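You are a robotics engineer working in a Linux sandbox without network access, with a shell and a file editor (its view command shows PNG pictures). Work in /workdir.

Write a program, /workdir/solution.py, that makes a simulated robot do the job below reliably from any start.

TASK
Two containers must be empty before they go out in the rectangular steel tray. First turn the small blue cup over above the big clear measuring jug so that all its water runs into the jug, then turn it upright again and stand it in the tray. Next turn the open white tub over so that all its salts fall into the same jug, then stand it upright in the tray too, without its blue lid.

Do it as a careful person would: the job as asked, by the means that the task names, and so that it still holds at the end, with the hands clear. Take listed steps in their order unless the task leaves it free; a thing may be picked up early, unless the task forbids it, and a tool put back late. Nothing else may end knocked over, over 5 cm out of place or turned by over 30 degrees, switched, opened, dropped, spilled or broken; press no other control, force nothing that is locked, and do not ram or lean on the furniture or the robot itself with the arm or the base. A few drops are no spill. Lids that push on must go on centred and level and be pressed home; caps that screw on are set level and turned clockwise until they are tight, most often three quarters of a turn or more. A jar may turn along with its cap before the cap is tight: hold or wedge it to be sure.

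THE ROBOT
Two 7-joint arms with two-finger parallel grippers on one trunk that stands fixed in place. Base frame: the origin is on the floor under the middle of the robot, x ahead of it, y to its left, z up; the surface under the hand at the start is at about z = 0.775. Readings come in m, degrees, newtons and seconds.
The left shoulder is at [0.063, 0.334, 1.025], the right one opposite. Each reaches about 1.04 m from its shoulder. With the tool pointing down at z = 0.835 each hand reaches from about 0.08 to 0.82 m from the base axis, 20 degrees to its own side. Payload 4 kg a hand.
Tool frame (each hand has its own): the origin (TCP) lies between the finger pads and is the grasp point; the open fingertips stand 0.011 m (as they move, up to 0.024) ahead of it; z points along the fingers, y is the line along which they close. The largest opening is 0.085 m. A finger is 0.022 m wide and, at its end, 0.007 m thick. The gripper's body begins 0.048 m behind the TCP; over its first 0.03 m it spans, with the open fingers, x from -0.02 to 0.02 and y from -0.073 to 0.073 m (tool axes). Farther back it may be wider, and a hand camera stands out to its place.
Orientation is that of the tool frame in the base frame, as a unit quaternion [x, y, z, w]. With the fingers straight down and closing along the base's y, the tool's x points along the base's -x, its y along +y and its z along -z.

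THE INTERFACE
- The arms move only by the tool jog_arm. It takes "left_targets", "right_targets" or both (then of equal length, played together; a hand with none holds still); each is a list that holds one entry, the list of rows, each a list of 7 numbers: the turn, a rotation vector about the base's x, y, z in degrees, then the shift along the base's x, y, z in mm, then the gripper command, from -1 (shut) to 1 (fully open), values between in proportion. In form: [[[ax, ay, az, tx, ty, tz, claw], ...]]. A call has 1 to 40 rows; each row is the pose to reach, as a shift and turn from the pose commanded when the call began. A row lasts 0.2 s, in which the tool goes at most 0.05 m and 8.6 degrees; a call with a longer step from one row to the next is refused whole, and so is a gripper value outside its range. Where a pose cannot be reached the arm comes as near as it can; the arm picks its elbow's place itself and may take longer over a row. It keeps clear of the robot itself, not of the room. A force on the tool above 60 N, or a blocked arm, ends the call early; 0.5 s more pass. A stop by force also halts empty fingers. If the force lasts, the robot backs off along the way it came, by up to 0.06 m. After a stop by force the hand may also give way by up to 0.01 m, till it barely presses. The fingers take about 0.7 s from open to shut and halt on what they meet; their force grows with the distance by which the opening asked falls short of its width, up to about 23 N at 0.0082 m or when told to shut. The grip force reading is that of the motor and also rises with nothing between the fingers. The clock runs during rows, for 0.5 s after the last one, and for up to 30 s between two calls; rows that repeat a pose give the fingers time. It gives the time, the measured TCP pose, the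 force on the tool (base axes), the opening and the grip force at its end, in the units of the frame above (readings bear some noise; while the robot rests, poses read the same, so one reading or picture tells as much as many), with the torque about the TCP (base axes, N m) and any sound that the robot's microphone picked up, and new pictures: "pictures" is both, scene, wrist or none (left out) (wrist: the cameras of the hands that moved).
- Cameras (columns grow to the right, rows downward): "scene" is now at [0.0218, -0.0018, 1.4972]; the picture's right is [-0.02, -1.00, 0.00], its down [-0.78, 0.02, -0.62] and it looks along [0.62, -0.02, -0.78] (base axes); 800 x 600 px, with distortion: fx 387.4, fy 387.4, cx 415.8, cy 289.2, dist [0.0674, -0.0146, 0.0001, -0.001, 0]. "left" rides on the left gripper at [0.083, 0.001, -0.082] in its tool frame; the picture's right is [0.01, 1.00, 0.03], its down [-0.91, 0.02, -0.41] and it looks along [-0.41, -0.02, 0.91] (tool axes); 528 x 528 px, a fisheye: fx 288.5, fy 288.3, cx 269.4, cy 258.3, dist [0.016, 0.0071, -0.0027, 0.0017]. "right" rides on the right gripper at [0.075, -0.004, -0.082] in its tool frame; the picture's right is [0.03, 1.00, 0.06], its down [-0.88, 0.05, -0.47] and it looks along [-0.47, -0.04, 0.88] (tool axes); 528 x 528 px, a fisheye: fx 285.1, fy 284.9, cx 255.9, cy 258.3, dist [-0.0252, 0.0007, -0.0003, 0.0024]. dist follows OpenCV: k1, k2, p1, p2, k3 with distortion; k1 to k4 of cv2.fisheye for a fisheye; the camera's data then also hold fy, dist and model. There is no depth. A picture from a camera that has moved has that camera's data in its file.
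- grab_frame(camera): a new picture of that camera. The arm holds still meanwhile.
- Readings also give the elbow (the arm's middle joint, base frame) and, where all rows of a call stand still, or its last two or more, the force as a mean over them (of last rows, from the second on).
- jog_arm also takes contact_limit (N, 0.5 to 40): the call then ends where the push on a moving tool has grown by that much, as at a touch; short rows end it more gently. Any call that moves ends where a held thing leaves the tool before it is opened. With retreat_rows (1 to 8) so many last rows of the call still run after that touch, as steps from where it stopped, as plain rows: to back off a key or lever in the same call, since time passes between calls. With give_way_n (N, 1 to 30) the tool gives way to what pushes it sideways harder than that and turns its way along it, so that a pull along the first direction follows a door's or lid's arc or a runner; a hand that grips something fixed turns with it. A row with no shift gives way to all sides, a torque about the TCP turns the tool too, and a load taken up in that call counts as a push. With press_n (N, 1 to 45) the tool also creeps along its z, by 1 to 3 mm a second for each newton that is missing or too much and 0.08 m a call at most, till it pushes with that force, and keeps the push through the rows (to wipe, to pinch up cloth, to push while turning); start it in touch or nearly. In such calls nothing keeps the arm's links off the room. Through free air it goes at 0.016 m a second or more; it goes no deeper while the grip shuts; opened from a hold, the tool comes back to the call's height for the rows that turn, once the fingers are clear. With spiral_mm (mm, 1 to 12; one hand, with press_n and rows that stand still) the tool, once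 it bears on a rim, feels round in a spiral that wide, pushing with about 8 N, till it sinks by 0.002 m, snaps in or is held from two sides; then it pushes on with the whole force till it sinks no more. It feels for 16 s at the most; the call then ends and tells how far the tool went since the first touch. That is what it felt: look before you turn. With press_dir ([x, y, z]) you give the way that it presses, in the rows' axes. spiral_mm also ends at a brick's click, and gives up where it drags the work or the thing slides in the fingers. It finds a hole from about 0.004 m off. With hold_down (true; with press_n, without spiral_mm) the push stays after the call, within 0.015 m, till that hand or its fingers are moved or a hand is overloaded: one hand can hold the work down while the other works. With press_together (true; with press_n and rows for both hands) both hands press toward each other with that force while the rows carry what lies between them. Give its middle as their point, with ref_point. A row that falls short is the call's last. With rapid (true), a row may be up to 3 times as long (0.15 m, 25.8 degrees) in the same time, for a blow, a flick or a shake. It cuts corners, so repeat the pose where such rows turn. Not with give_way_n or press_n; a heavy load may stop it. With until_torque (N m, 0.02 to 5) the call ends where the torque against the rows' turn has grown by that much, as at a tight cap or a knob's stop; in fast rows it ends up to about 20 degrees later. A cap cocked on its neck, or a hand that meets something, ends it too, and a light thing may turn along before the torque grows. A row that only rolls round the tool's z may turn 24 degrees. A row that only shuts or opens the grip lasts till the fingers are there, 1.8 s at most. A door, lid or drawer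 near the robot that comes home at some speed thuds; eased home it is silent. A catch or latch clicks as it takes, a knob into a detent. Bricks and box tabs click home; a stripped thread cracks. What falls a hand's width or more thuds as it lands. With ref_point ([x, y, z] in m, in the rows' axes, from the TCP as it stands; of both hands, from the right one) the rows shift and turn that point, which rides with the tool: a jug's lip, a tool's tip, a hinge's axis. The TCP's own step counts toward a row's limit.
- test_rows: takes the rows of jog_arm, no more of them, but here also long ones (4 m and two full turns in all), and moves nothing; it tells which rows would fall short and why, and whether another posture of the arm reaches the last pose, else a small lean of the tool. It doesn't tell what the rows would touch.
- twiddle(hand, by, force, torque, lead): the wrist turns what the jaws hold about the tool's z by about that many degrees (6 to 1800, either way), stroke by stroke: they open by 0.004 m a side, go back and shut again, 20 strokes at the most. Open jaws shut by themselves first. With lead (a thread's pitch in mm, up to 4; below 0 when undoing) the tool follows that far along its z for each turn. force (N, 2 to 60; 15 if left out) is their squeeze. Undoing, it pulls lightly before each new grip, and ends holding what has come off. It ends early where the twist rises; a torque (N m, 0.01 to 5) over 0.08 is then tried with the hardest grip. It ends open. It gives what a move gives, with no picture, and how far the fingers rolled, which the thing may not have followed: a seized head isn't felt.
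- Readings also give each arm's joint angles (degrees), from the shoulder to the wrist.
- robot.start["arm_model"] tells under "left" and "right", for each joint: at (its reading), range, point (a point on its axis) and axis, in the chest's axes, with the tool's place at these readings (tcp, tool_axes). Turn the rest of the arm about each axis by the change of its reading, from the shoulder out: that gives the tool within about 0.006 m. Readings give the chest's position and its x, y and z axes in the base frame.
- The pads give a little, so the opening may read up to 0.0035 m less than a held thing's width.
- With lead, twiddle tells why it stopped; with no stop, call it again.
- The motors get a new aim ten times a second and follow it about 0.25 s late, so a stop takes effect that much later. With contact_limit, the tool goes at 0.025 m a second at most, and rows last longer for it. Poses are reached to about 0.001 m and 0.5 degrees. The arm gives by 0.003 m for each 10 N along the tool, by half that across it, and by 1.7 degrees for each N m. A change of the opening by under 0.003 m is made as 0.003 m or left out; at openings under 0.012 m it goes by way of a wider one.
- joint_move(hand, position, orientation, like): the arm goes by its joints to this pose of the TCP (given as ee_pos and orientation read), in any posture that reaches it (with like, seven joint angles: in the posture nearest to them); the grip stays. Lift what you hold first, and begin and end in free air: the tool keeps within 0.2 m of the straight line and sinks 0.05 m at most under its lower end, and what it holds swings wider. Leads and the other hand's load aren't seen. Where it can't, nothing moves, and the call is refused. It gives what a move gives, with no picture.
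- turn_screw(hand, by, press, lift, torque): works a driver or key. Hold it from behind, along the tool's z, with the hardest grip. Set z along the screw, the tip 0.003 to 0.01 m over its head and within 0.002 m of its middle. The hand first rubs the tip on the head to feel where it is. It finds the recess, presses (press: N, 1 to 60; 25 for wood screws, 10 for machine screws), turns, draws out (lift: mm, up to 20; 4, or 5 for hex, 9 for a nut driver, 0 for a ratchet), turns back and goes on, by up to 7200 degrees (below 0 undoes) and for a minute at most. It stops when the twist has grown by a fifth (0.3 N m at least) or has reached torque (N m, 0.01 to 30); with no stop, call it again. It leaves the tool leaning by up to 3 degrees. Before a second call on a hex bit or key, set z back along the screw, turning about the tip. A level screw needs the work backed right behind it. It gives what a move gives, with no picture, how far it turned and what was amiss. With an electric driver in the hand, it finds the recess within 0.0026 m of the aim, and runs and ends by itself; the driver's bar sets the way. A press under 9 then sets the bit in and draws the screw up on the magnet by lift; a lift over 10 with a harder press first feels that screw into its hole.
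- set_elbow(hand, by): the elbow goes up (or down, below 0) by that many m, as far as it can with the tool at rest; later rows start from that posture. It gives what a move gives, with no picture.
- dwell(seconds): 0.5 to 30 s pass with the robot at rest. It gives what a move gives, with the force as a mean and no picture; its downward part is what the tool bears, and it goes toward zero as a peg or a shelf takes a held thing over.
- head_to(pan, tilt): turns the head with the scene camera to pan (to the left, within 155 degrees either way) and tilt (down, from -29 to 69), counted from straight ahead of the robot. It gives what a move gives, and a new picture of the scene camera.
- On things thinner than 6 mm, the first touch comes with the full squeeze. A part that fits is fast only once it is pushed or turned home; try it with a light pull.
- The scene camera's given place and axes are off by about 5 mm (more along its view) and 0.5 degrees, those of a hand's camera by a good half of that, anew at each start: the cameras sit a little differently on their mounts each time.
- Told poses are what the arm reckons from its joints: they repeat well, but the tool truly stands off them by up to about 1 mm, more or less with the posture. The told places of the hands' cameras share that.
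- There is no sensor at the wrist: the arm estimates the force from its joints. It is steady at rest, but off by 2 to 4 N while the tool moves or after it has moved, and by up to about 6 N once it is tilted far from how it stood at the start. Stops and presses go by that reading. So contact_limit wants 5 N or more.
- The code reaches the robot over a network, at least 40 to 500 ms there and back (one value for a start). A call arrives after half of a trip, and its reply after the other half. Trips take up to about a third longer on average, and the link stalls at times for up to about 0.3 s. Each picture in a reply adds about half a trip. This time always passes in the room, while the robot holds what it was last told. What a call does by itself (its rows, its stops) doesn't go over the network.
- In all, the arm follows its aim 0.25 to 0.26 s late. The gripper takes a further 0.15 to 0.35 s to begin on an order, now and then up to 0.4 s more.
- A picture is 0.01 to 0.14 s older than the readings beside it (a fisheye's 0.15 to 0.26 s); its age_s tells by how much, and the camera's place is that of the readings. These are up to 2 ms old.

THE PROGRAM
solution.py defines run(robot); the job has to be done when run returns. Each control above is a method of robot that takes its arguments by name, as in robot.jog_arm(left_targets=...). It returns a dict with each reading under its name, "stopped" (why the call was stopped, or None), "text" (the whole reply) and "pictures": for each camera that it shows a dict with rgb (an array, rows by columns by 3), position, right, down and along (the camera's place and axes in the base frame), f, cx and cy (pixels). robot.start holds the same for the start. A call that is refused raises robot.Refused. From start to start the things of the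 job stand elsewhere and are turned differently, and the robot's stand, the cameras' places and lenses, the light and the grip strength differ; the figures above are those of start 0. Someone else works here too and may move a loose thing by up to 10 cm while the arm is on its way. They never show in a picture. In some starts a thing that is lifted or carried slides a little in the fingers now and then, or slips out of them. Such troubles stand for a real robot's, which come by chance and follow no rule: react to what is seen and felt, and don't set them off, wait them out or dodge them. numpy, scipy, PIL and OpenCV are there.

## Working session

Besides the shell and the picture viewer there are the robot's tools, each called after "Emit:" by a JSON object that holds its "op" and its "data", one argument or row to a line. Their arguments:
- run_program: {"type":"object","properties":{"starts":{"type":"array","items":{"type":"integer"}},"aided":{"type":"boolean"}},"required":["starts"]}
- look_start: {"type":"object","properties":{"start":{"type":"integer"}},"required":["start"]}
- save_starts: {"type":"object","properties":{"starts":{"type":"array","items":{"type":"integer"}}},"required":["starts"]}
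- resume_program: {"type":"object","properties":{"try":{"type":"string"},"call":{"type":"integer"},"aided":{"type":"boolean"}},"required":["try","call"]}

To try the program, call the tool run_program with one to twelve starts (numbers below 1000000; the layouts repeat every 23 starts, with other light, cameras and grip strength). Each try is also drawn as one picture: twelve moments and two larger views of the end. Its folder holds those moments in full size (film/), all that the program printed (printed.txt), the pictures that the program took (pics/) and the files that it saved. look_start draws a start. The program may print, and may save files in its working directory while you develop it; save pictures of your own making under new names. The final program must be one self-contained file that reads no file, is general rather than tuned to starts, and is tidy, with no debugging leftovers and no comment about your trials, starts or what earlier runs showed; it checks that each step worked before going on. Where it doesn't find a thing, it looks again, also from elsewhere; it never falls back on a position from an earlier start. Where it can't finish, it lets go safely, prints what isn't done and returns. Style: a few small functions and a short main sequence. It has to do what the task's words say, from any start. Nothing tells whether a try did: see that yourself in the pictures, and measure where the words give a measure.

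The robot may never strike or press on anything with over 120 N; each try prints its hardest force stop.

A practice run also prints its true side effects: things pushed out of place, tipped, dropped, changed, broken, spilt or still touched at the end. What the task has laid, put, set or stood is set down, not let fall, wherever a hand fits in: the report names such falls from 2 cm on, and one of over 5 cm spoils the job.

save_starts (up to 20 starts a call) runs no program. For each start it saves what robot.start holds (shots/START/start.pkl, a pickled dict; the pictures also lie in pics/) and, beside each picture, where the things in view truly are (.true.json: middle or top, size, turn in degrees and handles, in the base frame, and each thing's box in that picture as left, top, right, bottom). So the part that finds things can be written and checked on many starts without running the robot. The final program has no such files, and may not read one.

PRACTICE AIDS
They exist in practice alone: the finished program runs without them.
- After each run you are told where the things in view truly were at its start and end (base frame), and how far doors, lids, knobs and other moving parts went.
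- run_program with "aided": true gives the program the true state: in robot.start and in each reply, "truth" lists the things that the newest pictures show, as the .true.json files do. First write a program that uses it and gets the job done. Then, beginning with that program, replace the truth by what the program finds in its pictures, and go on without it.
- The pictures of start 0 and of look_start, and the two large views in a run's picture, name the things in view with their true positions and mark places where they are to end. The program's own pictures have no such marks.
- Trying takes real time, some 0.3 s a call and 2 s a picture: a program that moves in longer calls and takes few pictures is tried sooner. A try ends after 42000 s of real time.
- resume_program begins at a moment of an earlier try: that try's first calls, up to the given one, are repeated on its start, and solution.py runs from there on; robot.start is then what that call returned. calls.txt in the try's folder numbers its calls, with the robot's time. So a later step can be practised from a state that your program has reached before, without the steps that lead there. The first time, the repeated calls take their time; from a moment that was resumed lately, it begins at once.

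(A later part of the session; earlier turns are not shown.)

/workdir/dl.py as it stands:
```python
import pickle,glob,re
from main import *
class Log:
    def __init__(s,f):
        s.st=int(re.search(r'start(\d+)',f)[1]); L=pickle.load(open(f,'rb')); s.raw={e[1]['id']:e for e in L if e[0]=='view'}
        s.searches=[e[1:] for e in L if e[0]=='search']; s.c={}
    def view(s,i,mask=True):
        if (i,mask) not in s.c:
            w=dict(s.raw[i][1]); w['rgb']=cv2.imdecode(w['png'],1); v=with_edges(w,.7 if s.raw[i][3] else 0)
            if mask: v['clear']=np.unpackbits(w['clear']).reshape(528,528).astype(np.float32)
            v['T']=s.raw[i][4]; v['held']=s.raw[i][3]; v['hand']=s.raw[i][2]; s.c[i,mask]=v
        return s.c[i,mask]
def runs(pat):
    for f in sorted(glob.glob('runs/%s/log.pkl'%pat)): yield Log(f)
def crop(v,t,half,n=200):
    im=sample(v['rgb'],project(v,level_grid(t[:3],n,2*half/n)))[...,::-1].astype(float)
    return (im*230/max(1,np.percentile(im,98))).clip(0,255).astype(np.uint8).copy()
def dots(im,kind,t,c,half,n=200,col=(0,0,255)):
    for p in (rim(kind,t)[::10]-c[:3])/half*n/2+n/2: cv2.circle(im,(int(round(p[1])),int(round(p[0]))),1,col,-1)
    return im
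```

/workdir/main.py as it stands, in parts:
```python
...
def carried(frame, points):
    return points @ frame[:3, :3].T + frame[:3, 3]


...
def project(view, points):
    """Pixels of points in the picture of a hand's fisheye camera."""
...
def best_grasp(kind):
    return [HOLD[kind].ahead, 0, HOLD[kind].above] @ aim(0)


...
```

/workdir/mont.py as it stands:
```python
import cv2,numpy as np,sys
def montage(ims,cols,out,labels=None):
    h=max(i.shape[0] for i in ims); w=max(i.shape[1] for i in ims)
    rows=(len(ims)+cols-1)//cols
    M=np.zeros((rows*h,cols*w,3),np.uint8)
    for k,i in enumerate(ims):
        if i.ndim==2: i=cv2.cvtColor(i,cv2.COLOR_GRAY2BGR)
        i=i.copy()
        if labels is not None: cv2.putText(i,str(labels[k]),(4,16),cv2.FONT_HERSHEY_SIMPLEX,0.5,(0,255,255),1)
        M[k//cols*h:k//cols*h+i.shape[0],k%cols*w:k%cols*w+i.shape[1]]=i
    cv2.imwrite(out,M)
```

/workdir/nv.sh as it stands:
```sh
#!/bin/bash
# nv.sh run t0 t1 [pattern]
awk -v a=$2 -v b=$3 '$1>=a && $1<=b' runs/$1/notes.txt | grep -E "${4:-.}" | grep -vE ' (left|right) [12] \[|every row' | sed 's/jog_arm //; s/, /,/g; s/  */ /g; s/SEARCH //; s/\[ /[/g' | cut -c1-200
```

```bash
cd /workdir && ./nv.sh 014_start85 327 440 | grep -vE 'HOLD tub 6[1-4]|test' | sed 's/ @[0-9]*$//' | cut -c1-175
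```

```text
 327.4 #189 left 4 [0.5055,-0.0093,0.9601] [22,29,9,103,-66,51,114] E [0.26,0.26,1.39] 0.066 34.3 [-0.9,-0.9,-2.0]
 327.4 jug [62,63,64] 0.08/0.04 [0.517 -0.121 0.841 0.906 0. ] moved [-0.2 0.4 0. ] err [3.3 -3.3 -5.4] tilt 0
 330.6 #191 left 3 [0.506,-0.0085,0.904] [20,35,7,106,-73,48,125] E [0.29,0.25,1.37] 0.066 33.5 [-0.5,-0.5,-2.6]
 330.6 HOLD tub 65 0.43/0.00 FULL grasp [3.1 0.2 20.8] err [0.6 -0.5 -0.2] tilt 0
 330.6 jug [65] 0.07/0.04 NONE [0.517 -0.121 0.841 0.906 0. ] moved [-0.1 -0.2 0. ] err [3.2 -3.5 -5.4] tilt 0
 333.1 #193 left 3 [0.5058,-0.009,0.9615] [22,29,9,103,-65,51,114] E [0.25,0.26,1.39] 0.066 33.0 [0.5,-1.7,-1.5]
 335.4 #195 left 4 [0.4327,0.0117,1.0165] [23,16,9,112,-61,52,109] E [0.17,0.29,1.43] 0.066 33.4 [-0.3,-2.2,-2.2]
 338.1 #197 left 5 [0.5724,0.0264,1.0169] [18,31,13,87,-58,64,104] E [0.27,0.27,1.38] 0.066 33.5 [-0.4,-1.7,-1.5]
 340.3 #199 left 4 [0.5047,-0.0087,0.9606] [22,29,8,103,-66,51,114] E [0.25,0.26,1.39] 0.066 34.1 [0.2,-0.5,-1.6]
 340.3 HOLD tub 66 0.46/0.00 FULL grasp [2.8 -0. 20.3] err [1.1 -1.8 1.8] tilt 2
 340.3 HOLD tub 67 0.47/0.00 FULL grasp [2.7 -0.4 20.5] err [-72.4 18.9 57. ] tilt 2
 340.3 HOLD tub 68 0.39/0.00 FULL grasp [0.1 -0.5 20.9] err [66.9 36.2 57.8] tilt 2
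 340.3 HOLD tub 69 0.44/0.00 FULL grasp [1.1 0.5 18.2] err [0.3 0.2 -1.2] tilt 2
 340.3 jug [67,68,69] 0.09/0.03 [0.517 -0.121 0.841 0.906 0. ] moved [-0. 0.3 0. ] err [3.3 -3. -5.4] tilt 0
 343.9 #201 left 5 [0.4915,-0.0821,0.9024] [33,35,8,100,-67,41,105] E [0.27,0.2,1.37] 0.066 33.4 [0.9,-0.8,-1.4]
 350.4 #202 left 25 [0.5202,-0.1098,0.9807] [20,66,2,101,-118,103,0] E [0.42,0.2,1.2] 0.066 34.0 [1.4,-3.6,-0.9]
 352.8 #203 dwell left 0 [0.52,-0.11,0.9805] [20,66,2,101,-118,103,0] E [0.42,0.2,1.2] 0.066 34.4 [1.6,-3.6,-1.0]
 358.9 #204 left 26 [0.4902,-0.0829,0.9019] [0,44,-44,99,-6,20,56] E [0.35,0.34,1.33] 0.066 34.1 [-0.7,-0.9,-0.5]
 360.6 #205 left 3 [0.5047,-0.0095,0.9065] [-18,49,-56,104,-3,20,69] E [0.36,0.44,1.3] 0.066 33.1 [0.4,-2.2,-1.5]
 360.6 HOLD tub 70 0.48/0.07 empty grasp [2.4 0. 23.8] err [0. 0.3 -1.7] tilt 2
 360.6 OPTIONS left tub tray [('0.73',-96),('0.75',-102),('0.75',-90)]
 365.6 #208 left 14 [0.4468,0.3891,0.9096] [-67,58,-64,92,8,70,104] E [0.19,0.66,1.25] 0.066 33.8 [0.3,-1.5,-1.1]
 368.5 #209 set_elbow left 0 [0.4466,0.3892,0.9092] [-41,40,-11,94,-27,77,140] E [0.26,0.51,1.35] 0.066 33.8 [-0.3,-1.9,-1.9]
 370.2 HOLD tub 71 0.45/0.00 empty grasp [-3.4 0.2 20.9] err [0. 1.8 -5.2] tilt 6
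 370.2 tray [71] 0.20/0.13 [0.431 0.202 0.74 0.906 87.048] moved [1.6 -6.6 0. ] err [2.8 -5.7 31. ] tilt 0
 370.2 OPTIONS left tub tray [('0.72',-96),('0.73',-102),('0.74',-90)]
 373.9 #214 left 4 [0.4482,0.3828,0.9105] [-41,40,-12,94,-27,76,140] E [0.26,0.51,1.35] 0.066 33.9 [-0.2,-1.8,-1.8]
 375.1 #215 set_elbow left 0 [0.4483,0.383,0.9106] [-41,40,-12,94,-27,76,140] E [0.26,0.51,1.35] 0.066 33.8 [-0.1,-1.7,-1.8]
 376.8 HOLD tub 72 0.45/0.00 empty grasp [-3.3 0.1 20.9] err [0.6 1.6 -4.8] tilt 6
 376.8 tray [72] 0.18/0.13 [0.431 0.202 0.74 0.906 86.897] moved [-0.3 -0.7 0. ] err [2.6 -6.5 31. ] tilt 0
 379.6 #219 left 3 [0.4454,0.3523,0.8501] [-38,45,-12,100,-30,65,143] E [0.29,0.52,1.32] 0.066 33.9 [-0.6,-0.6,-1.1]
 379.6 HOLD tub 73 0.46/0.00 empty grasp [-3.6 -0.2 21.2] err [0.6 1.8 -4.7] tilt 6
 379.6 tray [73] 0.19/0.15 [0.43 0.202 0.74 0.906 86.926] moved [-0.3 0.3 0. ] err [2.2 -6.1 31. ] tilt 0
 382.2 HOLD tub 74 0.47/0.00 empty grasp [-3.5 0.1 21. ] err [-0.2 1.5 -4.8] tilt 6
 382.2 tray [74] 0.20/0.15 [0.431 0.202 0.74 0.906 87.082] moved [0.4 -0.4 0. ] err [2.6 -6.5 31. ] tilt 0
 385.1 #223 left 5 [0.4312,0.2296,0.7989] [-29,48,-18,113,-40,45,146] E [0.33,0.49,1.3] 0.066 34.2 [-0.5,-0.9,-2.0]
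 389.5 #224 left 20 [0.4331,0.2301,0.7449] [-30,56,-19,112,-41,39,150] E [0.36,0.51,1.26] 0.066 33.9 [-0.5,-1.1,-0.5] stopped in row 18 (left hand): the force on the tool chan
 397.4 #226 left 5 [0.4325,0.2298,0.7948] [-29,49,-19,112,-39,44,145] E [0.33,0.49,1.3] 0.0747 0.1 [-0.5,-0.7,-3.1]
 399.5 #227 left 6 [0.4473,0.3821,0.9103] [-41,40,-12,94,-28,76,140] E [0.26,0.51,1.35] 0.076 0.0 [0.1,-0.6,-3.4]
 399.5 cup [75] 0.19/0.10 NONE [0.449 0.157 0.743 0.906 0. ] moved [17.7 5.9 0. ] err [1.9 -154. -172.2] tilt 1
 401.7 #229 left 3 [0.4483,0.3826,0.9599] [-41,35,-12,92,-28,82,136] E [0.24,0.5,1.37] 0.0765 0.0 [0.1,-0.6,-2.9]
 404.1 #231 left 4 [0.3805,0.4175,1.0173] [-49,27,-11,94,-25,92,140] E [0.18,0.48,1.4] 0.0765 0.1 [-0.4,-0.9,-2.7]
 406.6 #233 left 5 [0.5215,0.4028,1.017] [-38,41,-13,70,-28,95,125] E [0.27,0.5,1.34] 0.076 0.0 [0.3,-0.7,-2.9]
 409.1 #235 left 4 [0.4474,0.3827,0.9606] [-41,35,-12,92,-28,82,136] E [0.24,0.5,1.37] 0.0755 0.0 [-0.3,-2.4,-2.1]
 409.1 cup [77,78,79] 0.06/0.05 NONE [0.483 0.144 0.743 0.906 0. ] moved [52. -6.9 0. ] err [31.2 -170.9 -218.2] tilt 6
 413.0 #238 left 5 [0.4471,0.3828,1.0112] [-42,32,-13,88,-28,89,132] E [0.22,0.48,1.38] 0.0747 0.1 [0.8,-2.3,-2.8]
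 414.7 #239 left 4 [0.447,0.3829,1.1] [-42,27,-14,78,-30,101,125] E [0.2,0.46,1.4] 0.0747 0.1 [0.1,-0.9,-1.9]
 415.8 #240 joint_move right 0 [0.4201,-0.33,1.28] [33,-12,44,81,-17,85,49] E [-0.01,-0.38,1.44] 0.0853 0.0 [1.0,0.0,-3.4]
 420.8 #241 joint_move left 0 [0.4201,0.3297,1.2796] [33,-12,44,81,-18,85,49] E [-0.01,0.38,1.44] 0.0747 0.0 [0.9,-2.1,-3.3]
 425.4 #244 right 9 [0.6006,-0.165,1.0998] [36,21,34,75,-20,67,23] E [0.19,-0.24,1.41] 0.0853 0.0 [-1.2,0.7,-1.9]
 428.2 #246 right 6 [0.641,-0.3557,1.1002] [19,25,41,71,-26,71,31] E [0.24,-0.28,1.4] 0.0853 0.0 [0.2,0.0,-2.1]
 431.7 #248 right 10 [0.3602,-0.1756,1.0999] [47,-4,21,101,-1,73,19] E [0.04,-0.36,1.44] 0.0853 0.1 [0.7,0.2,-2.2]
 434.4 #250 right 6 [0.3501,-0.375,1.1002] [36,-13,40,106,4,75,28] E [-0.01,-0.39,1.43] 0.0853 0.0 [1.0,0.4,-1.8] heard: thud,thud,thud,thud
 437.4 #252 joint_move right 0 [0.42,-0.3293,1.2798] [33,-12,44,81,-17,85,49] E [-0.01,-0.38,1.44] 0.0853 0.1 [-0.1,-0.1,-2.2]
```

```bash
cd /workdir && cat t16.py; cat t12.py
```

```text
import sys
from dl import *
from mont import montage
ims=[];lab=[]
for a in sys.argv[2:]:
    r,ids=a.split(':'); L=Log('runs/%s/log.pkl'%r)
    for i in ids.split(','):
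        im=L.view(int(i))['rgb'][...,::-1].astype(float); im=(im*235/np.percentile(im,98)).clip(0,255).astype(np.uint8)
        ims.append(cv2.resize(im[20:380,84:444],None,fx=1.6,fy=1.6,interpolation=cv2.INTER_CUBIC)); lab.append(r[-2:]+':'+i)
montage(ims,int(sys.argv[1]),'v/a.png',lab)
import sys
from dl import *
from mont import montage
ims=[];lab=[]
for a in sys.argv[2:]:
    r,ids=a.split(':'); L=Log('runs/%s/log.pkl'%r)
    for i in map(int,ids.split(',')):
        v=L.view(i); im=v['rgb'][...,::-1].astype(float); im=(im*230/np.percentile(im,98)).clip(0,255).astype(np.uint8).copy()
        for S in L.searches:
            if i in S[0] and len(S[0])<6:
                for p in project(v,rim(S[1],S[5]))[::6]: cv2.circle(im,p.round().astype(int).tolist(),1,(0,0,255),-1)
        ims.append(im); lab.append('%d:%d'%(L.st,i))
montage(ims,int(sys.argv[1]),'v/a.png',lab)
```

```bash
cd /workdir && ./nv.sh 014_start71 115 215 'SEARCH|HOLD|stopped|OPTIONS left tub tray' | sed 's/ @[0-9]*$//' | cut -c1-150; echo; ./nv.sh 014_start84 43 700 'SEARCH jug|NONE|stopped|fall short' | sed 's/ @[0-9]*$//; s/moved.*err/err/' | cut -c1-130 | head -60
```

```text
 117.1 #72 right 20 [0.6372,-0.072,0.7955] [-10,56,-28,96,-63,18,123] E [0.4,-0.4,1.26] 0.0391 6.1 [0.5,-1.1,0.9] stopped in row 19 (right hand): the 
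 154.2 cup [21,22,23,24,25,26,27,28,29,30] 0.53/0.16 [0.639 -0.062 0.815 0.994 0. ] moved [88.6 -61.6 0. ] err [2.6 -0.6 -1.3] tilt 0
 154.2 tub [21,22,23,24,25,26,27,28,29,30] 0.45/0.15 [0.582 -0.395 0.829 0.994 0. ] moved [31.6 -395.4 0. ] err [1.6 -0.4 -0.9] tilt 0
 154.2 jug [21,22,23,24,25,26,27,28,29,30] 0.15/0.09 [0.761 0.073 0.922 0.994 0. ] moved [210.7 73. 0. ] err [4.2 2.5 -2. ] tilt 0
 154.2 tray [21,22,23,24,25,26,27,28,29,30] 0.30/0.18 [0.604 0.43 0.812 0.994 39.104] moved [53.7 429.7 0. ] err [-1.3 1.7 36.7] tilt 0
 167.9 cup [31] 0.79/0.11 [0.637 -0.062 0.815 0.994 0. ] moved [-1.3 -0.2 0. ] err [1.4 -0.9 -1.3] tilt 0
 169.6 cup [32] 0.69/0.10 [0.637 -0.063 0.815 0.994 0. ] moved [-0.5 -0.7 0. ] err [0.9 -1.6 -1.3] tilt 0
 170.9 cup [33] 0.68/0.07 [0.638 -0.062 0.815 0.994 0. ] moved [1.3 0.4 0. ] err [2.2 -1.2 -1.3] tilt 0
 179.4 HOLD cup 34 0.64/0.00 empty grasp [9.7 -0.3 9.5] err [1.4 -1.5 -0.5] tilt 0
 186.3 HOLD cup 35 0.63/0.00 empty grasp [11.1 0.1 11.6] err [2.9 -2.1 -2.5] tilt 4
 186.3 tray [35] 0.24/0.16 [0.606 0.434 0.812 0.994 38.46 ] moved [2.1 4.2 0. ] err [0.8 5.9 36.7] tilt 0
 188.4 HOLD cup 36 0.64/0.00 empty grasp [11.3 -0.3 11.8] err [3.1 -1.3 -2.3] tilt 4
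 188.4 tray [36] 0.20/0.13 [0.607 0.434 0.812 0.994 38.648] moved [0.8 -0.3 0. ] err [1.6 5.6 36.7] tilt 0
 190.3 HOLD cup 37 0.64/0.00 empty grasp [11.5 -0.1 11.4] err [3. -1.4 -2.5] tilt 4
 190.3 tray [37] 0.19/0.13 [0.607 0.434 0.812 0.994 38.267] moved [0.4 0.1 0. ] err [1.9 5.7 36.7] tilt 0
 203.3 cup [38] 0.43/0.18 [0.565 0.405 0.819 0.994 0. ] moved [-1.4 2. 0. ] err [2.1 1. -0.3] tilt 0
 203.3 OPTIONS left tub tray [('0.43',-66),('0.50',-72),('0.51',-66)]

 45.1 jug [0,1,2,3,4,5,6,7,8,9] 0.17/0.06 [0.56 0.015 0.924 0.996 0. ] err [-0.6 0.4 1.4] tilt 0
 84.5 jug [14] 0.12/0.07 [0.56 0.016 0.924 0.996 0. ] err [-0.8 1.7 1.4] tilt 0
 86.6 jug [15] 0.07/0.07 [0.56 0.016 0.924 0.996 0. ] err [-1. 1.5 1.4] tilt 0
 88.8 jug [16] 0.12/0.07 [0.561 0.015 0.924 0.996 0. ] err [-0.4 1.2 1.4] tilt 0
 128.7 #68 left 20 [0.6259,0.3411,0.8086] [-37,52,-22,100,-54,32,126] E [0.32,0.54,1.28] 0.0419 12.8 [-0.8,-2.7,-1.6] stopped in r
 165.0 jug [26] 0.08/0.07 [0.561 0.016 0.924 0.996 0. ] err [-0.4 1.6 1.4] tilt 0
 167.2 jug [27] 0.07/0.05 NONE [0.56 0.015 0.924 0.996 0. ] err [-1.1 1.2 1.4] tilt 0
 175.8 jug [29,30,31] 0.07/0.05 NONE [0.561 0.015 0.924 0.996 0. ] err [-0.5 0.8 1.4] tilt 0
 186.7 #105 left 20 [0.7378,-0.2214,0.8285] [30,70,-1,42,-42,35,64] E [0.4,0.14,1.17] 0.0716 35.5 [0.6,-0.7,0.0] stopped in row 19
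 231.8 jug [32,33,34,35,36,37,38,39,40,41] 0.14/0.06 [0.56 0.014 0.924 0.996 0. ] err [-1.1 -0.1 1.4] tilt 0
 267.6 jug [46] 0.09/0.07 [0.561 0.015 0.924 0.996 0. ] err [-0.2 1.3 1.4] tilt 0
 269.7 jug [47] 0.05/0.05 NONE [0.443 0.042 0.924 0.996 0. ] err [-118. 28. 1.4] tilt 0
 278.2 jug [49,50,51] 0.08/0.05 [0.561 0.015 0.924 0.996 0. ] err [-0.2 1.1 1.4] tilt 0
 281.3 jug [52] 0.07/0.05 [0.561 0.015 0.924 0.996 0. ] err [-0.4 1.2 1.4] tilt 0
 307.3 jug [54] 0.08/0.07 [0.561 0.016 0.924 0.996 0. ] err [-0.5 1.7 1.4] tilt 0
 309.4 jug [55] 0.05/0.05 NONE [0.441 0.037 0.924 0.996 0. ] err [-119.6 22.4 1.4] tilt 0
 318.1 jug [57,58,59] 0.07/0.05 [0.56 0.015 0.924 0.996 0. ] err [-0.7 1.1 1.4] tilt 0
 321.5 jug [60] 0.06/0.05 NONE [0.441 0.035 0.924 0.996 0. ] err [-119.9 20.5 1.4] tilt 0
 330.1 jug [62,63,64] 0.07/0.05 [0.561 0.015 0.924 0.996 0. ] err [-0.2 1.3 1.4] tilt 0
 356.5 jug [66] 0.07/0.05 [0.561 0.016 0.924 0.996 0. ] err [-0.4 1.7 1.4] tilt 0
 358.6 jug [67] 0.06/0.05 NONE [0.56 0.016 0.924 0.996 0. ] err [-0.7 1.5 1.4] tilt 0
 367.2 jug [69,70,71] 0.08/0.04 [0.561 0.016 0.924 0.996 0. ] err [-0.5 1.5 1.4] tilt 0
 374.2 jug [72] 0.11/0.07 [0.429 0.036 0.924 0.996 0. ] err [-131.8 22. 1.4] tilt 0
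 382.9 jug [74,75,76] 0.10/0.06 [0.561 0.016 0.924 0.996 0. ] err [-0.1 1.4 1.4] tilt 0
 386.5 jug [77] 0.08/0.06 [0.561 0.015 0.924 0.996 0. ] err [-0.6 1. 1.4] tilt 0
 388.6 jug [78] 0.06/0.06 NONE [0.561 0.015 0.924 0.996 0. ] err [-0.5 1.3 1.4] tilt 0
 397.2 jug [80,81,82] 0.09/0.04 [0.561 0.016 0.924 0.996 0. ] err [-0.2 1.4 1.4] tilt 0
 424.2 HOLD tub 84 0.16/0.00 NONE
 434.2 #261 left 20 [0.7438,-0.2303,0.8377] [31,71,1,37,-42,39,60] E [0.4,0.13,1.16] 0.0713 35.5 [0.6,-1.9,-1.9] stopped in row 19
 479.5 jug [85,86,87,88,89,90,91,92,93,94] 0.12/0.06 [0.56 0.015 0.924 0.996 0. ] err [-0.9 0.9 1.4] tilt 0
 523.6 test left hand would fall short: row 1 (row 1: joint 4 at its end (1 is at the shoulder); short by 0.051 m and 0.0 degrees;
 523.6 test left hand would fall short: row 1 (row 1: joint 4 at its end (1 is at the shoulder); short by 0.051 m and 0.0 degrees;
 523.6 test left hand would fall short: row 1 (row 1: joint 4 at its end (1 is at the shoulder); short by 0.051 m and 0.0 degrees;
 523.6 test left hand would fall short: row 1 (row 1: joint 4 at its end (1 is at the shoulder); short by 0.051 m and 0.0 degrees;
 523.6 test left hand would fall short: row 1 (row 1: joint 4 at its end (1 is at the shoulder); short by 0.051 m and 0.0 degrees;
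 523.6 test left hand would fall short: row 1 (row 1: joint 4 at its end (1 is at the shoulder); short by 0.051 m and 0.0 degrees;
 523.6 test left hand would fall short: row 1 (row 1: joint 4 at its end (1 is at the shoulder); short by 0.051 m and 0.0 degrees;
 523.6 test left hand would fall short: row 1 (row 1: joint 4 at its end (1 is at the shoulder); short by 0.051 m and 0.0 degrees;
 523.6 test left hand would fall short: row 1 (row 1: joint 4 at its end (1 is at the shoulder); short by 0.051 m and 0.0 degrees;
 523.6 test left hand would fall short: row 1 (row 1: joint 4 at its end (1 is at the shoulder); short by 0.051 m and 0.0 degrees;
 523.6 test left hand would fall short: row 1 (row 1: joint 4 at its end (1 is at the shoulder); short by 0.051 m and 0.0 degrees;
 523.6 test left hand would fall short: row 1 (row 1: joint 4 at its end (1 is at the shoulder); short by 0.051 m and 0.0 degrees;
 523.6 test left hand would fall short: row 1 (row 1: joint 4 at its end (1 is at the shoulder); short by 0.051 m and 0.0 degrees;
 523.6 test left hand would fall short: row 1 (row 1: joint 4 at its end (1 is at the shoulder); short by 0.051 m and 0.0 degrees;
 523.6 test left hand would fall short: row 1 (row 1: joint 4 at its end (1 is at the shoulder); short by 0.051 m and 0.0 degrees;
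 523.6 test left hand would fall short: row 1 (row 1: joint 4 at its end (1 is at the shoulder); short by 0.051 m and 0.0 degrees;
 523.6 test left hand would fall short: row 1 (row 1: joint 4 at its end (1 is at the shoulder); short by 0.051 m and 0.0 degrees;
 523.6 test left hand would fall short: row 1 (row 1: joint 4 at its end (1 is at the shoulder); short by 0.051 m and 0.0 degrees;
 523.6 test left hand would fall short: row 1 (row 1: joint 4 at its end (1 is at the shoulder); short by 0.051 m and 0.0 degrees;
 523.6 test left hand would fall short: row 1 (row 1: joint 4 at its end (1 is at the shoulder); short by 0.051 m and 0.0 degrees;
 587.8 jug [105,106,107,108,109,110,111,112,113,114] 0.14/0.05 [0.56 0.015 0.924 0.996 0. ] err [-1. 1.2 1.4] tilt 0
 621.2 jug [119] 0.23/0.07 [0.561 0.013 0.924 0.996 0. ] err [-0.4 -1.1 1.4] tilt 0
 623.2 jug [120] 0.15/0.06 [0.56 0.013 0.924 0.996 0. ] err [-0.6 -1.2 1.4] tilt 0
 625.3 jug [121] 0.16/0.06 [0.561 0.013 0.924 0.996 0. ] err [-0.4 -0.9 1.4] tilt 0
 664.7 #416 right 20 [0.6099,0.4131,0.8192] [48,79,1,22,-29,39,40] E [0.34,-0.03,1.1] 0.0716 35.8 [2.9,-2.0,-1.3] stopped in row 2
```

```bash
cd /workdir && python t12.py 3 014_start85:15,35,42 014_start87:15,31,33
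```

```text
(no output)
```

View /workdir/v/a.png

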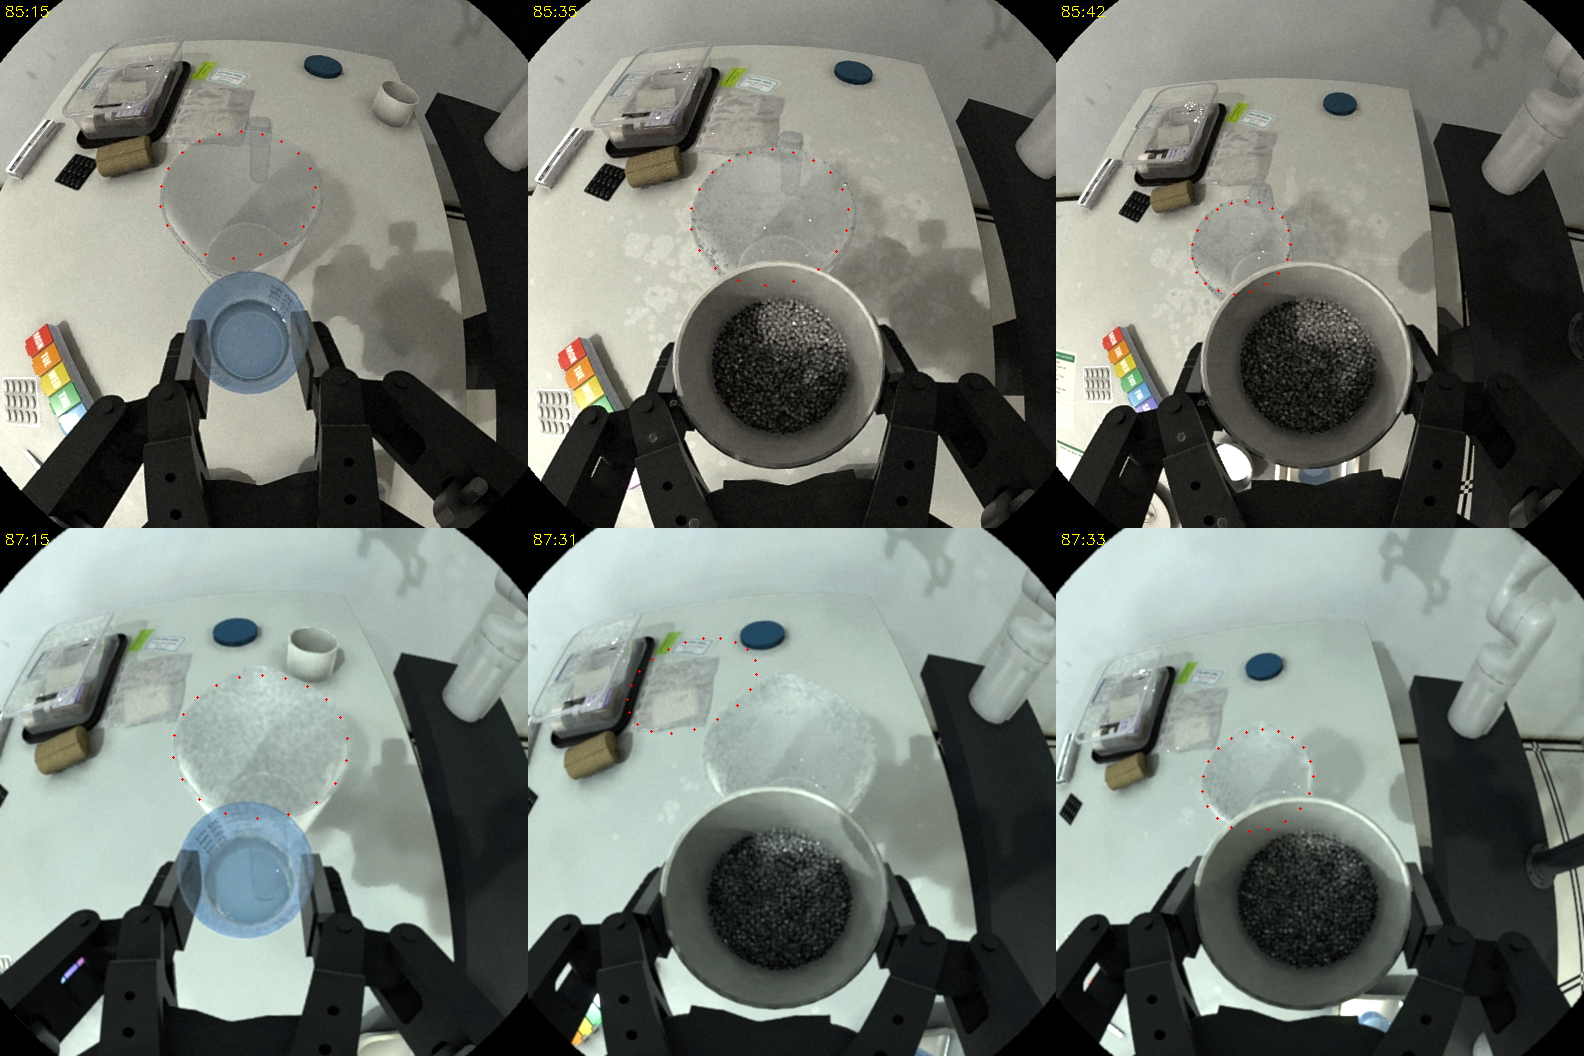

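```bash
cd /workdir && python t16.py 3 014_start85:16,17,30,35,40,65
```

```text
(no output)
```

View /workdir/v/a.png

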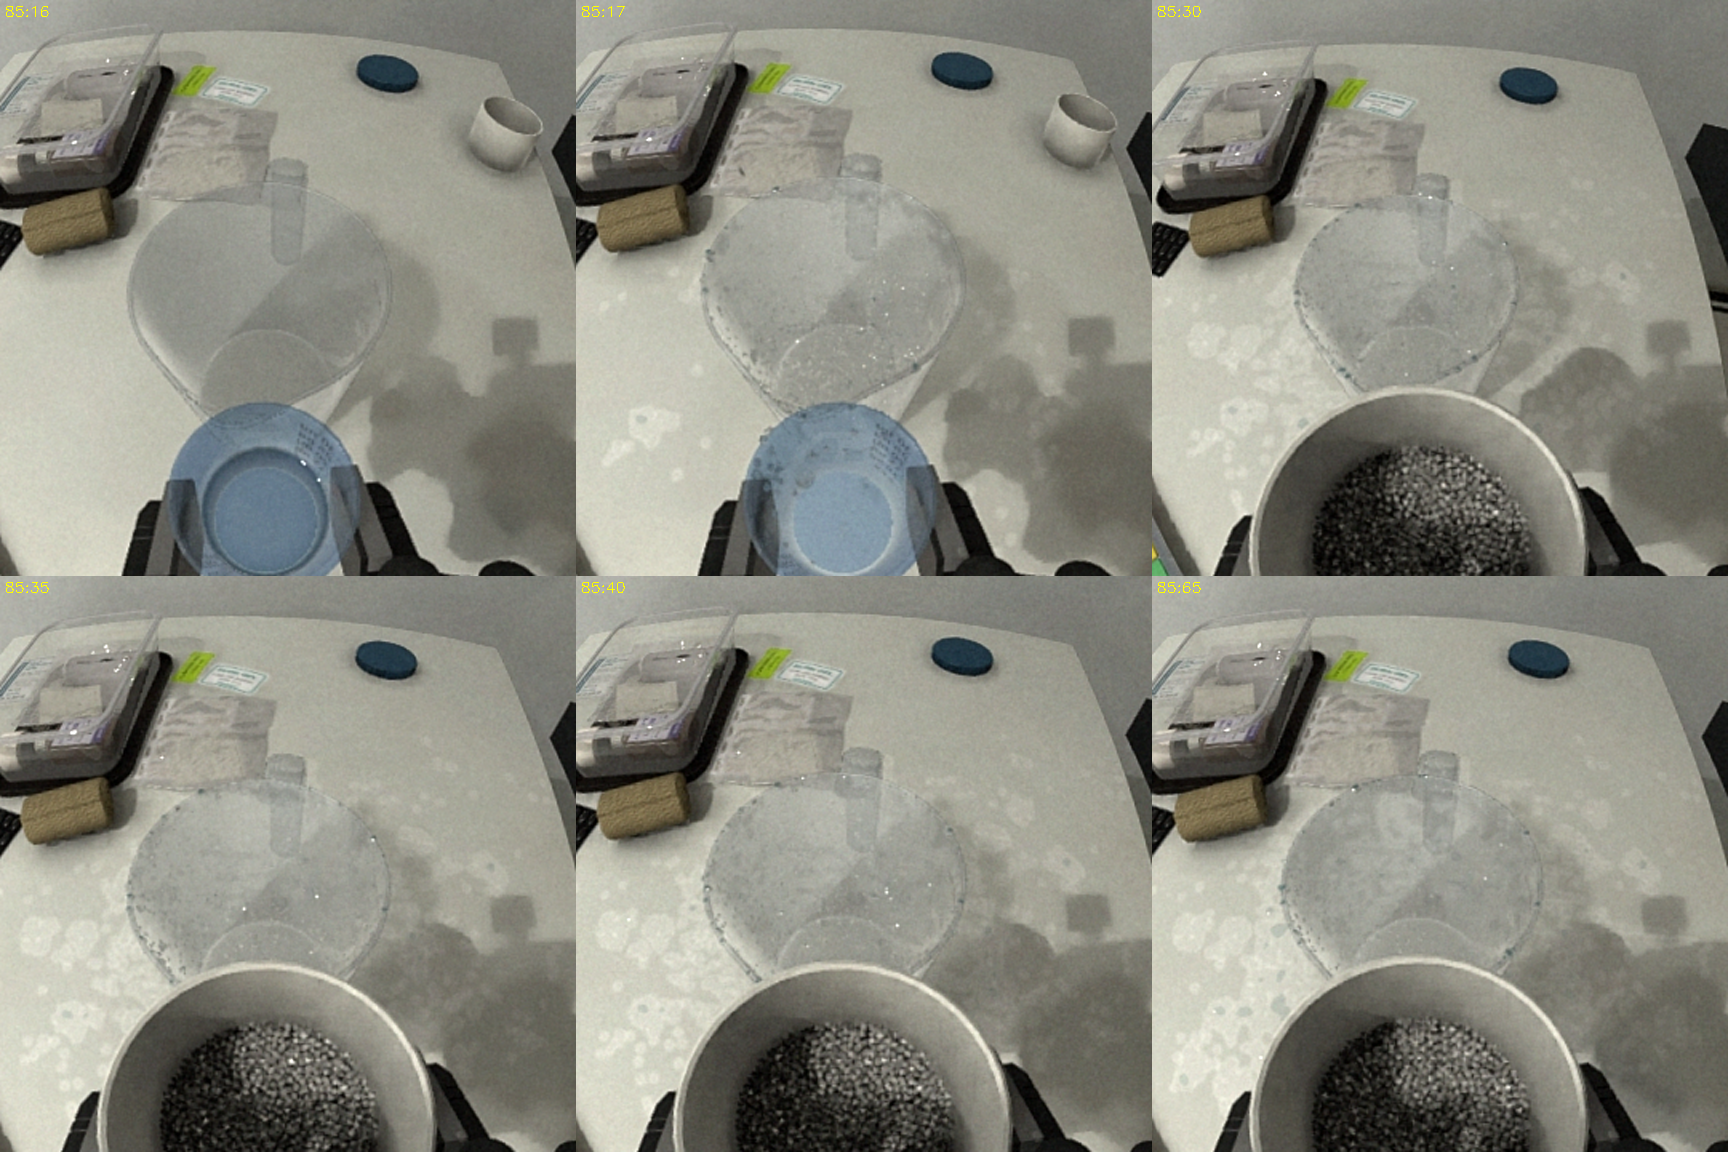

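```bash
cd /workdir; cat t15.py; ls runs; for r in runs/014_*; do echo $r $(grep -E 'dwell' $r/notes.txt | awk '{print $1, $NF}' | tr '\n' ' ') end $(tail -1 $r/notes.txt | awk '{print $1,$NF}') scale $(grep -m1 'SEARCH cup' $r/notes.txt | sed 's/  */ /g; s/\[ /[/' | awk '{print $(18)}'); done
```

```text
import sys
from dl import *
from mont import montage
ims=[];lab=[]
for L in runs(sys.argv[1]):
    S=[s for s in L.searches if s[1]=='jug' and L.raw[s[0][0]][3]=='tub' and len(s[0])==1]
    if not S: continue
    v=L.view(S[-1][0][0]); J=S[-1][5]; p=project(v,J[:3]); g=np.dstack(np.meshgrid(np.linspace(-150,150,450),np.linspace(-110,130,360)))+p
    gr=v['rgb'].mean(2).astype(np.float32)+3; im=sample(blurred(gr,.6)/blurred(gr,5),g)
    ims.append(((im-1)*900+128).clip(0,255).astype(np.uint8)); lab.append('%d'%(L.st))
montage(ims,4,'v/a.png',lab)
003_start0
004_start0
005_start0
006_start0
007_start0
008_start0
008_start1
008_start10
008_start11
008_start2
008_start3
008_start4
008_start5
008_start6
008_start7
008_start8
008_start9
009_start12
009_start13
009_start14
009_start15
009_start16
009_start17
009_start18
009_start19
009_start20
009_start21
009_start22
009_start57
010_start24
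010_start26
010_start27
010_start28
010_start29
010_start30
010_start33
010_start34
010_start36
010_start37
010_start38
010_start42
011_start6
011_start69
011_start7
011_start70
011_start71
011_start72
011_start73
011_start74
011_start77
011_start78
011_start79
011_start80
012_start14
013_start78
014_start71
014_start73
014_start78
014_start81
014_start82
014_start83
014_start84
014_start85
014_start86
014_start87
014_start88
014_start89
runs/014_start71 82.0 @838 249.6 @11406 end 281.8 @12391 scale 0.994
runs/014_start73 85.1 @681 149.7 @1290 end 182.0 @2637 scale 0.983
runs/014_start78 96.1 @777 173.7 @6354 end 211.1 @9547 scale 0.921
runs/014_start81 83.0 @587 154.6 @1126 end 185.9 @2162 scale 0.981
runs/014_start82 99.4 @550 197.7 @1129 end 253.6 @3788 scale 0.963
runs/014_start83 82.9 @692 155.0 @5722 end 187.5 @8540 scale 0.888
runs/014_start84 100.1 @714 292.5 @10845 342.0 @11918 409.2 @13156 636.4 @17113 end 674.1 @17717 scale 0.996
runs/014_start85 104.6 @953 352.8 @11749 end 625.9 @13091 scale 0.906
runs/014_start86 104.3 @804 204.3 @8287 end 240.9 @10243 scale 0.908
runs/014_start87 93.3 @941 end 494.8 @17153 scale 1.001
runs/014_start88 84.4 @727 158.9 @5955 end 203.8 @9520 scale 0.975
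runs/014_start89 104.6 @774 188.7 @5924 end 226.8 @8965 scale 0.885
```

```bash
cd /workdir && ls -la --time-style=full-iso runs/011_start78/pics | head -8; ls runs/011_start78; head -3 runs/011_start78/calls.txt; export OMP_NUM_THREADS=1; python t15.py '014_*'; python - <<'E'
from dl import *
L=Log('runs/014_start85/log.pkl')
T=L.raw[17][4]
for k in ('blue dosing cup','measuring jug','salts tub'): print(T[k]); print(L.raw[13][4][k])
print(list(T))
E
```

```text
total 13936
drwxr-xr-x 2 agent agent   4096 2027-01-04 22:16:40.278223230 +0000 .
drwxr-xr-x 4 agent agent   4096 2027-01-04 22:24:47.816960927 +0000 ..
-rw-r--r-- 1 agent agent    273 1970-01-01 00:00:00.000000000 +0000 000_left.json
-rw-r--r-- 1 agent agent 344520 1970-01-01 00:00:00.000000000 +0000 000_left.png
-rw-r--r-- 1 agent agent    273 1970-01-01 00:00:00.000000000 +0000 000_right.json
-rw-r--r-- 1 agent agent 399584 1970-01-01 00:00:00.000000000 +0000 000_right.png
-rw-r--r-- 1 agent agent    274 1970-01-01 00:00:00.000000000 +0000 000_scene.json
calls.txt
film
film.png
log.pkl
notes.txt
pics
printed.txt
solution.py
1 5.6 s joint_move
2 12.5 s joint_move
3 13.7 s jog_arm
{'name': 'blue dosing cup', 'centre': [0.506, -0.012, 0.893], 'size': [0.043, 0.042, 0.041], 'yaw': -143.0, 'tilt': 4, 'foot_top_z': [0.871, 0.915]}
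{'name': 'blue dosing cup', 'centre': [0.441, -0.353, 0.727], 'size': [0.043, 0.042, 0.041], 'yaw': -137.0, 'tilt': 0, 'foot_top_z': [0.706, 0.747]}
{'name': 'measuring jug', 'centre': [0.512, -0.132, 0.776], 'size': [0.168, 0.116, 0.14], 'yaw': -98.0, 'tilt': 0, 'foot_top_z': [0.706, 0.846], 'handles': [[0.5, -0.209, 0.783]]}
{'name': 'measuring jug', 'centre': [0.512, -0.132, 0.776], 'size': [0.168, 0.116, 0.14], 'yaw': -98.0, 'tilt': 0, 'foot_top_z': [0.706, 0.846], 'handles': [[0.5, -0.209, 0.783]]}
{'name': 'salts tub', 'centre': [0.274, -0.4, 0.733], 'size': [0.068, 0.068, 0.054], 'yaw': -16.0, 'tilt': 0, 'foot_top_z': [0.706, 0.76]}
{'name': 'salts tub', 'centre': [0.274, -0.4, 0.733], 'size': [0.068, 0.068, 0.054], 'yaw': -16.0, 'tilt': 0, 'foot_top_z': [0.706, 0.76]}
['tweezers', 'tweezer arm', 'Monday lid', 'Tuesday lid', 'pill box', 'Wednesday lid', 'Thursday lid', 'Friday lid', 'Saturday lid', 'steel gallipot', 'Sunday lid', 'salts tub', 'dressing tray', 'measuring jug', 'blue dosing cup', 'gauze swab', 'crepe bandage', 'first aid lid', 'gauze bandage', 'surgical tape roll', 'bottle cap', 'clear plastic bag', 'plaster strip', 'first aid box', 'antiseptic bottle', 'tub lid', 'vitamin capsule', 'lid', 'digital thermometer', 'capsule dish', 'teaspoon', 'medicine bottle', 'hand gel pump bottle pump', 'wipe sachet', 'burn gel sachet']
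```

View /workdir/v/a.png

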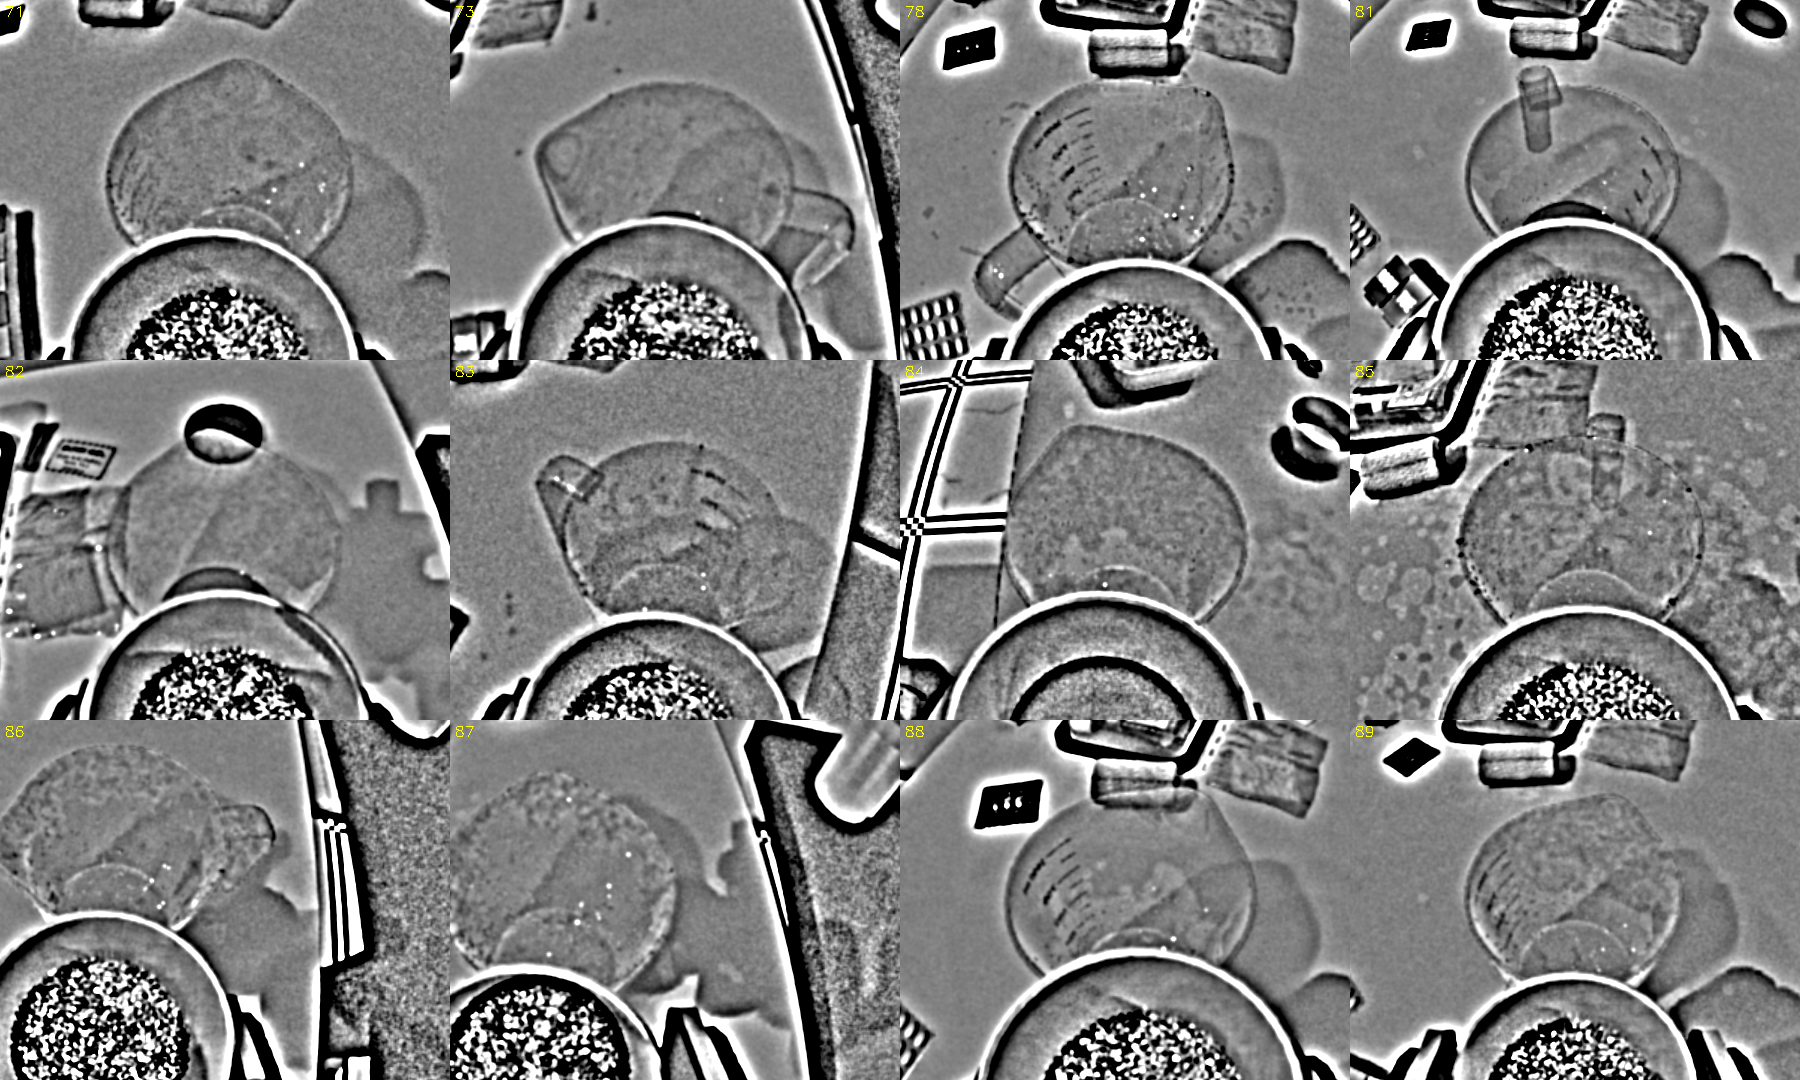

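```bash
cd /workdir && export OMP_NUM_THREADS=1; cat > t32.py <<'E'
import sys
from dl import *
from mont import montage
ims=[];lab=[]
for pat in sys.argv[2:]:
  for L in runs(pat):
    S=[s for s in L.searches if s[1]=='jug' and L.raw[s[0][0]][3]=='cup' and len(s[0])==1]
    if not S: continue
    i=S[-1][0][0]
    if i+1 not in L.raw: continue
    for j in (i,i+1):
        v=L.view(j); im=v['rgb'][...,::-1].astype(float); im=(im*235/np.percentile(im,98)).clip(0,255).astype(np.uint8)
        p=project(v,carried(v['tool'],best_grasp('cup'))).astype(int)
        ims.append(cv2.resize(im[p[1]-150:p[1]+75,p[0]-75:p[0]+75],None,fx=1.4,fy=1.4,interpolation=cv2.INTER_CUBIC)); lab.append('%d'%(L.st))
montage(ims,int(sys.argv[1]),'v/a.png',lab)
E
python t32.py 8 '014_*'; cp v/a.png v/b.png; python t15.py '011_*'; python -c "
import cv2; a=cv2.imread('v/a.png'); cv2.imwrite('v/a.png',cv2.resize(a,None,fx=.7,fy=.7,interpolation=cv2.INTER_AREA))"
```

```text
(no output)
```

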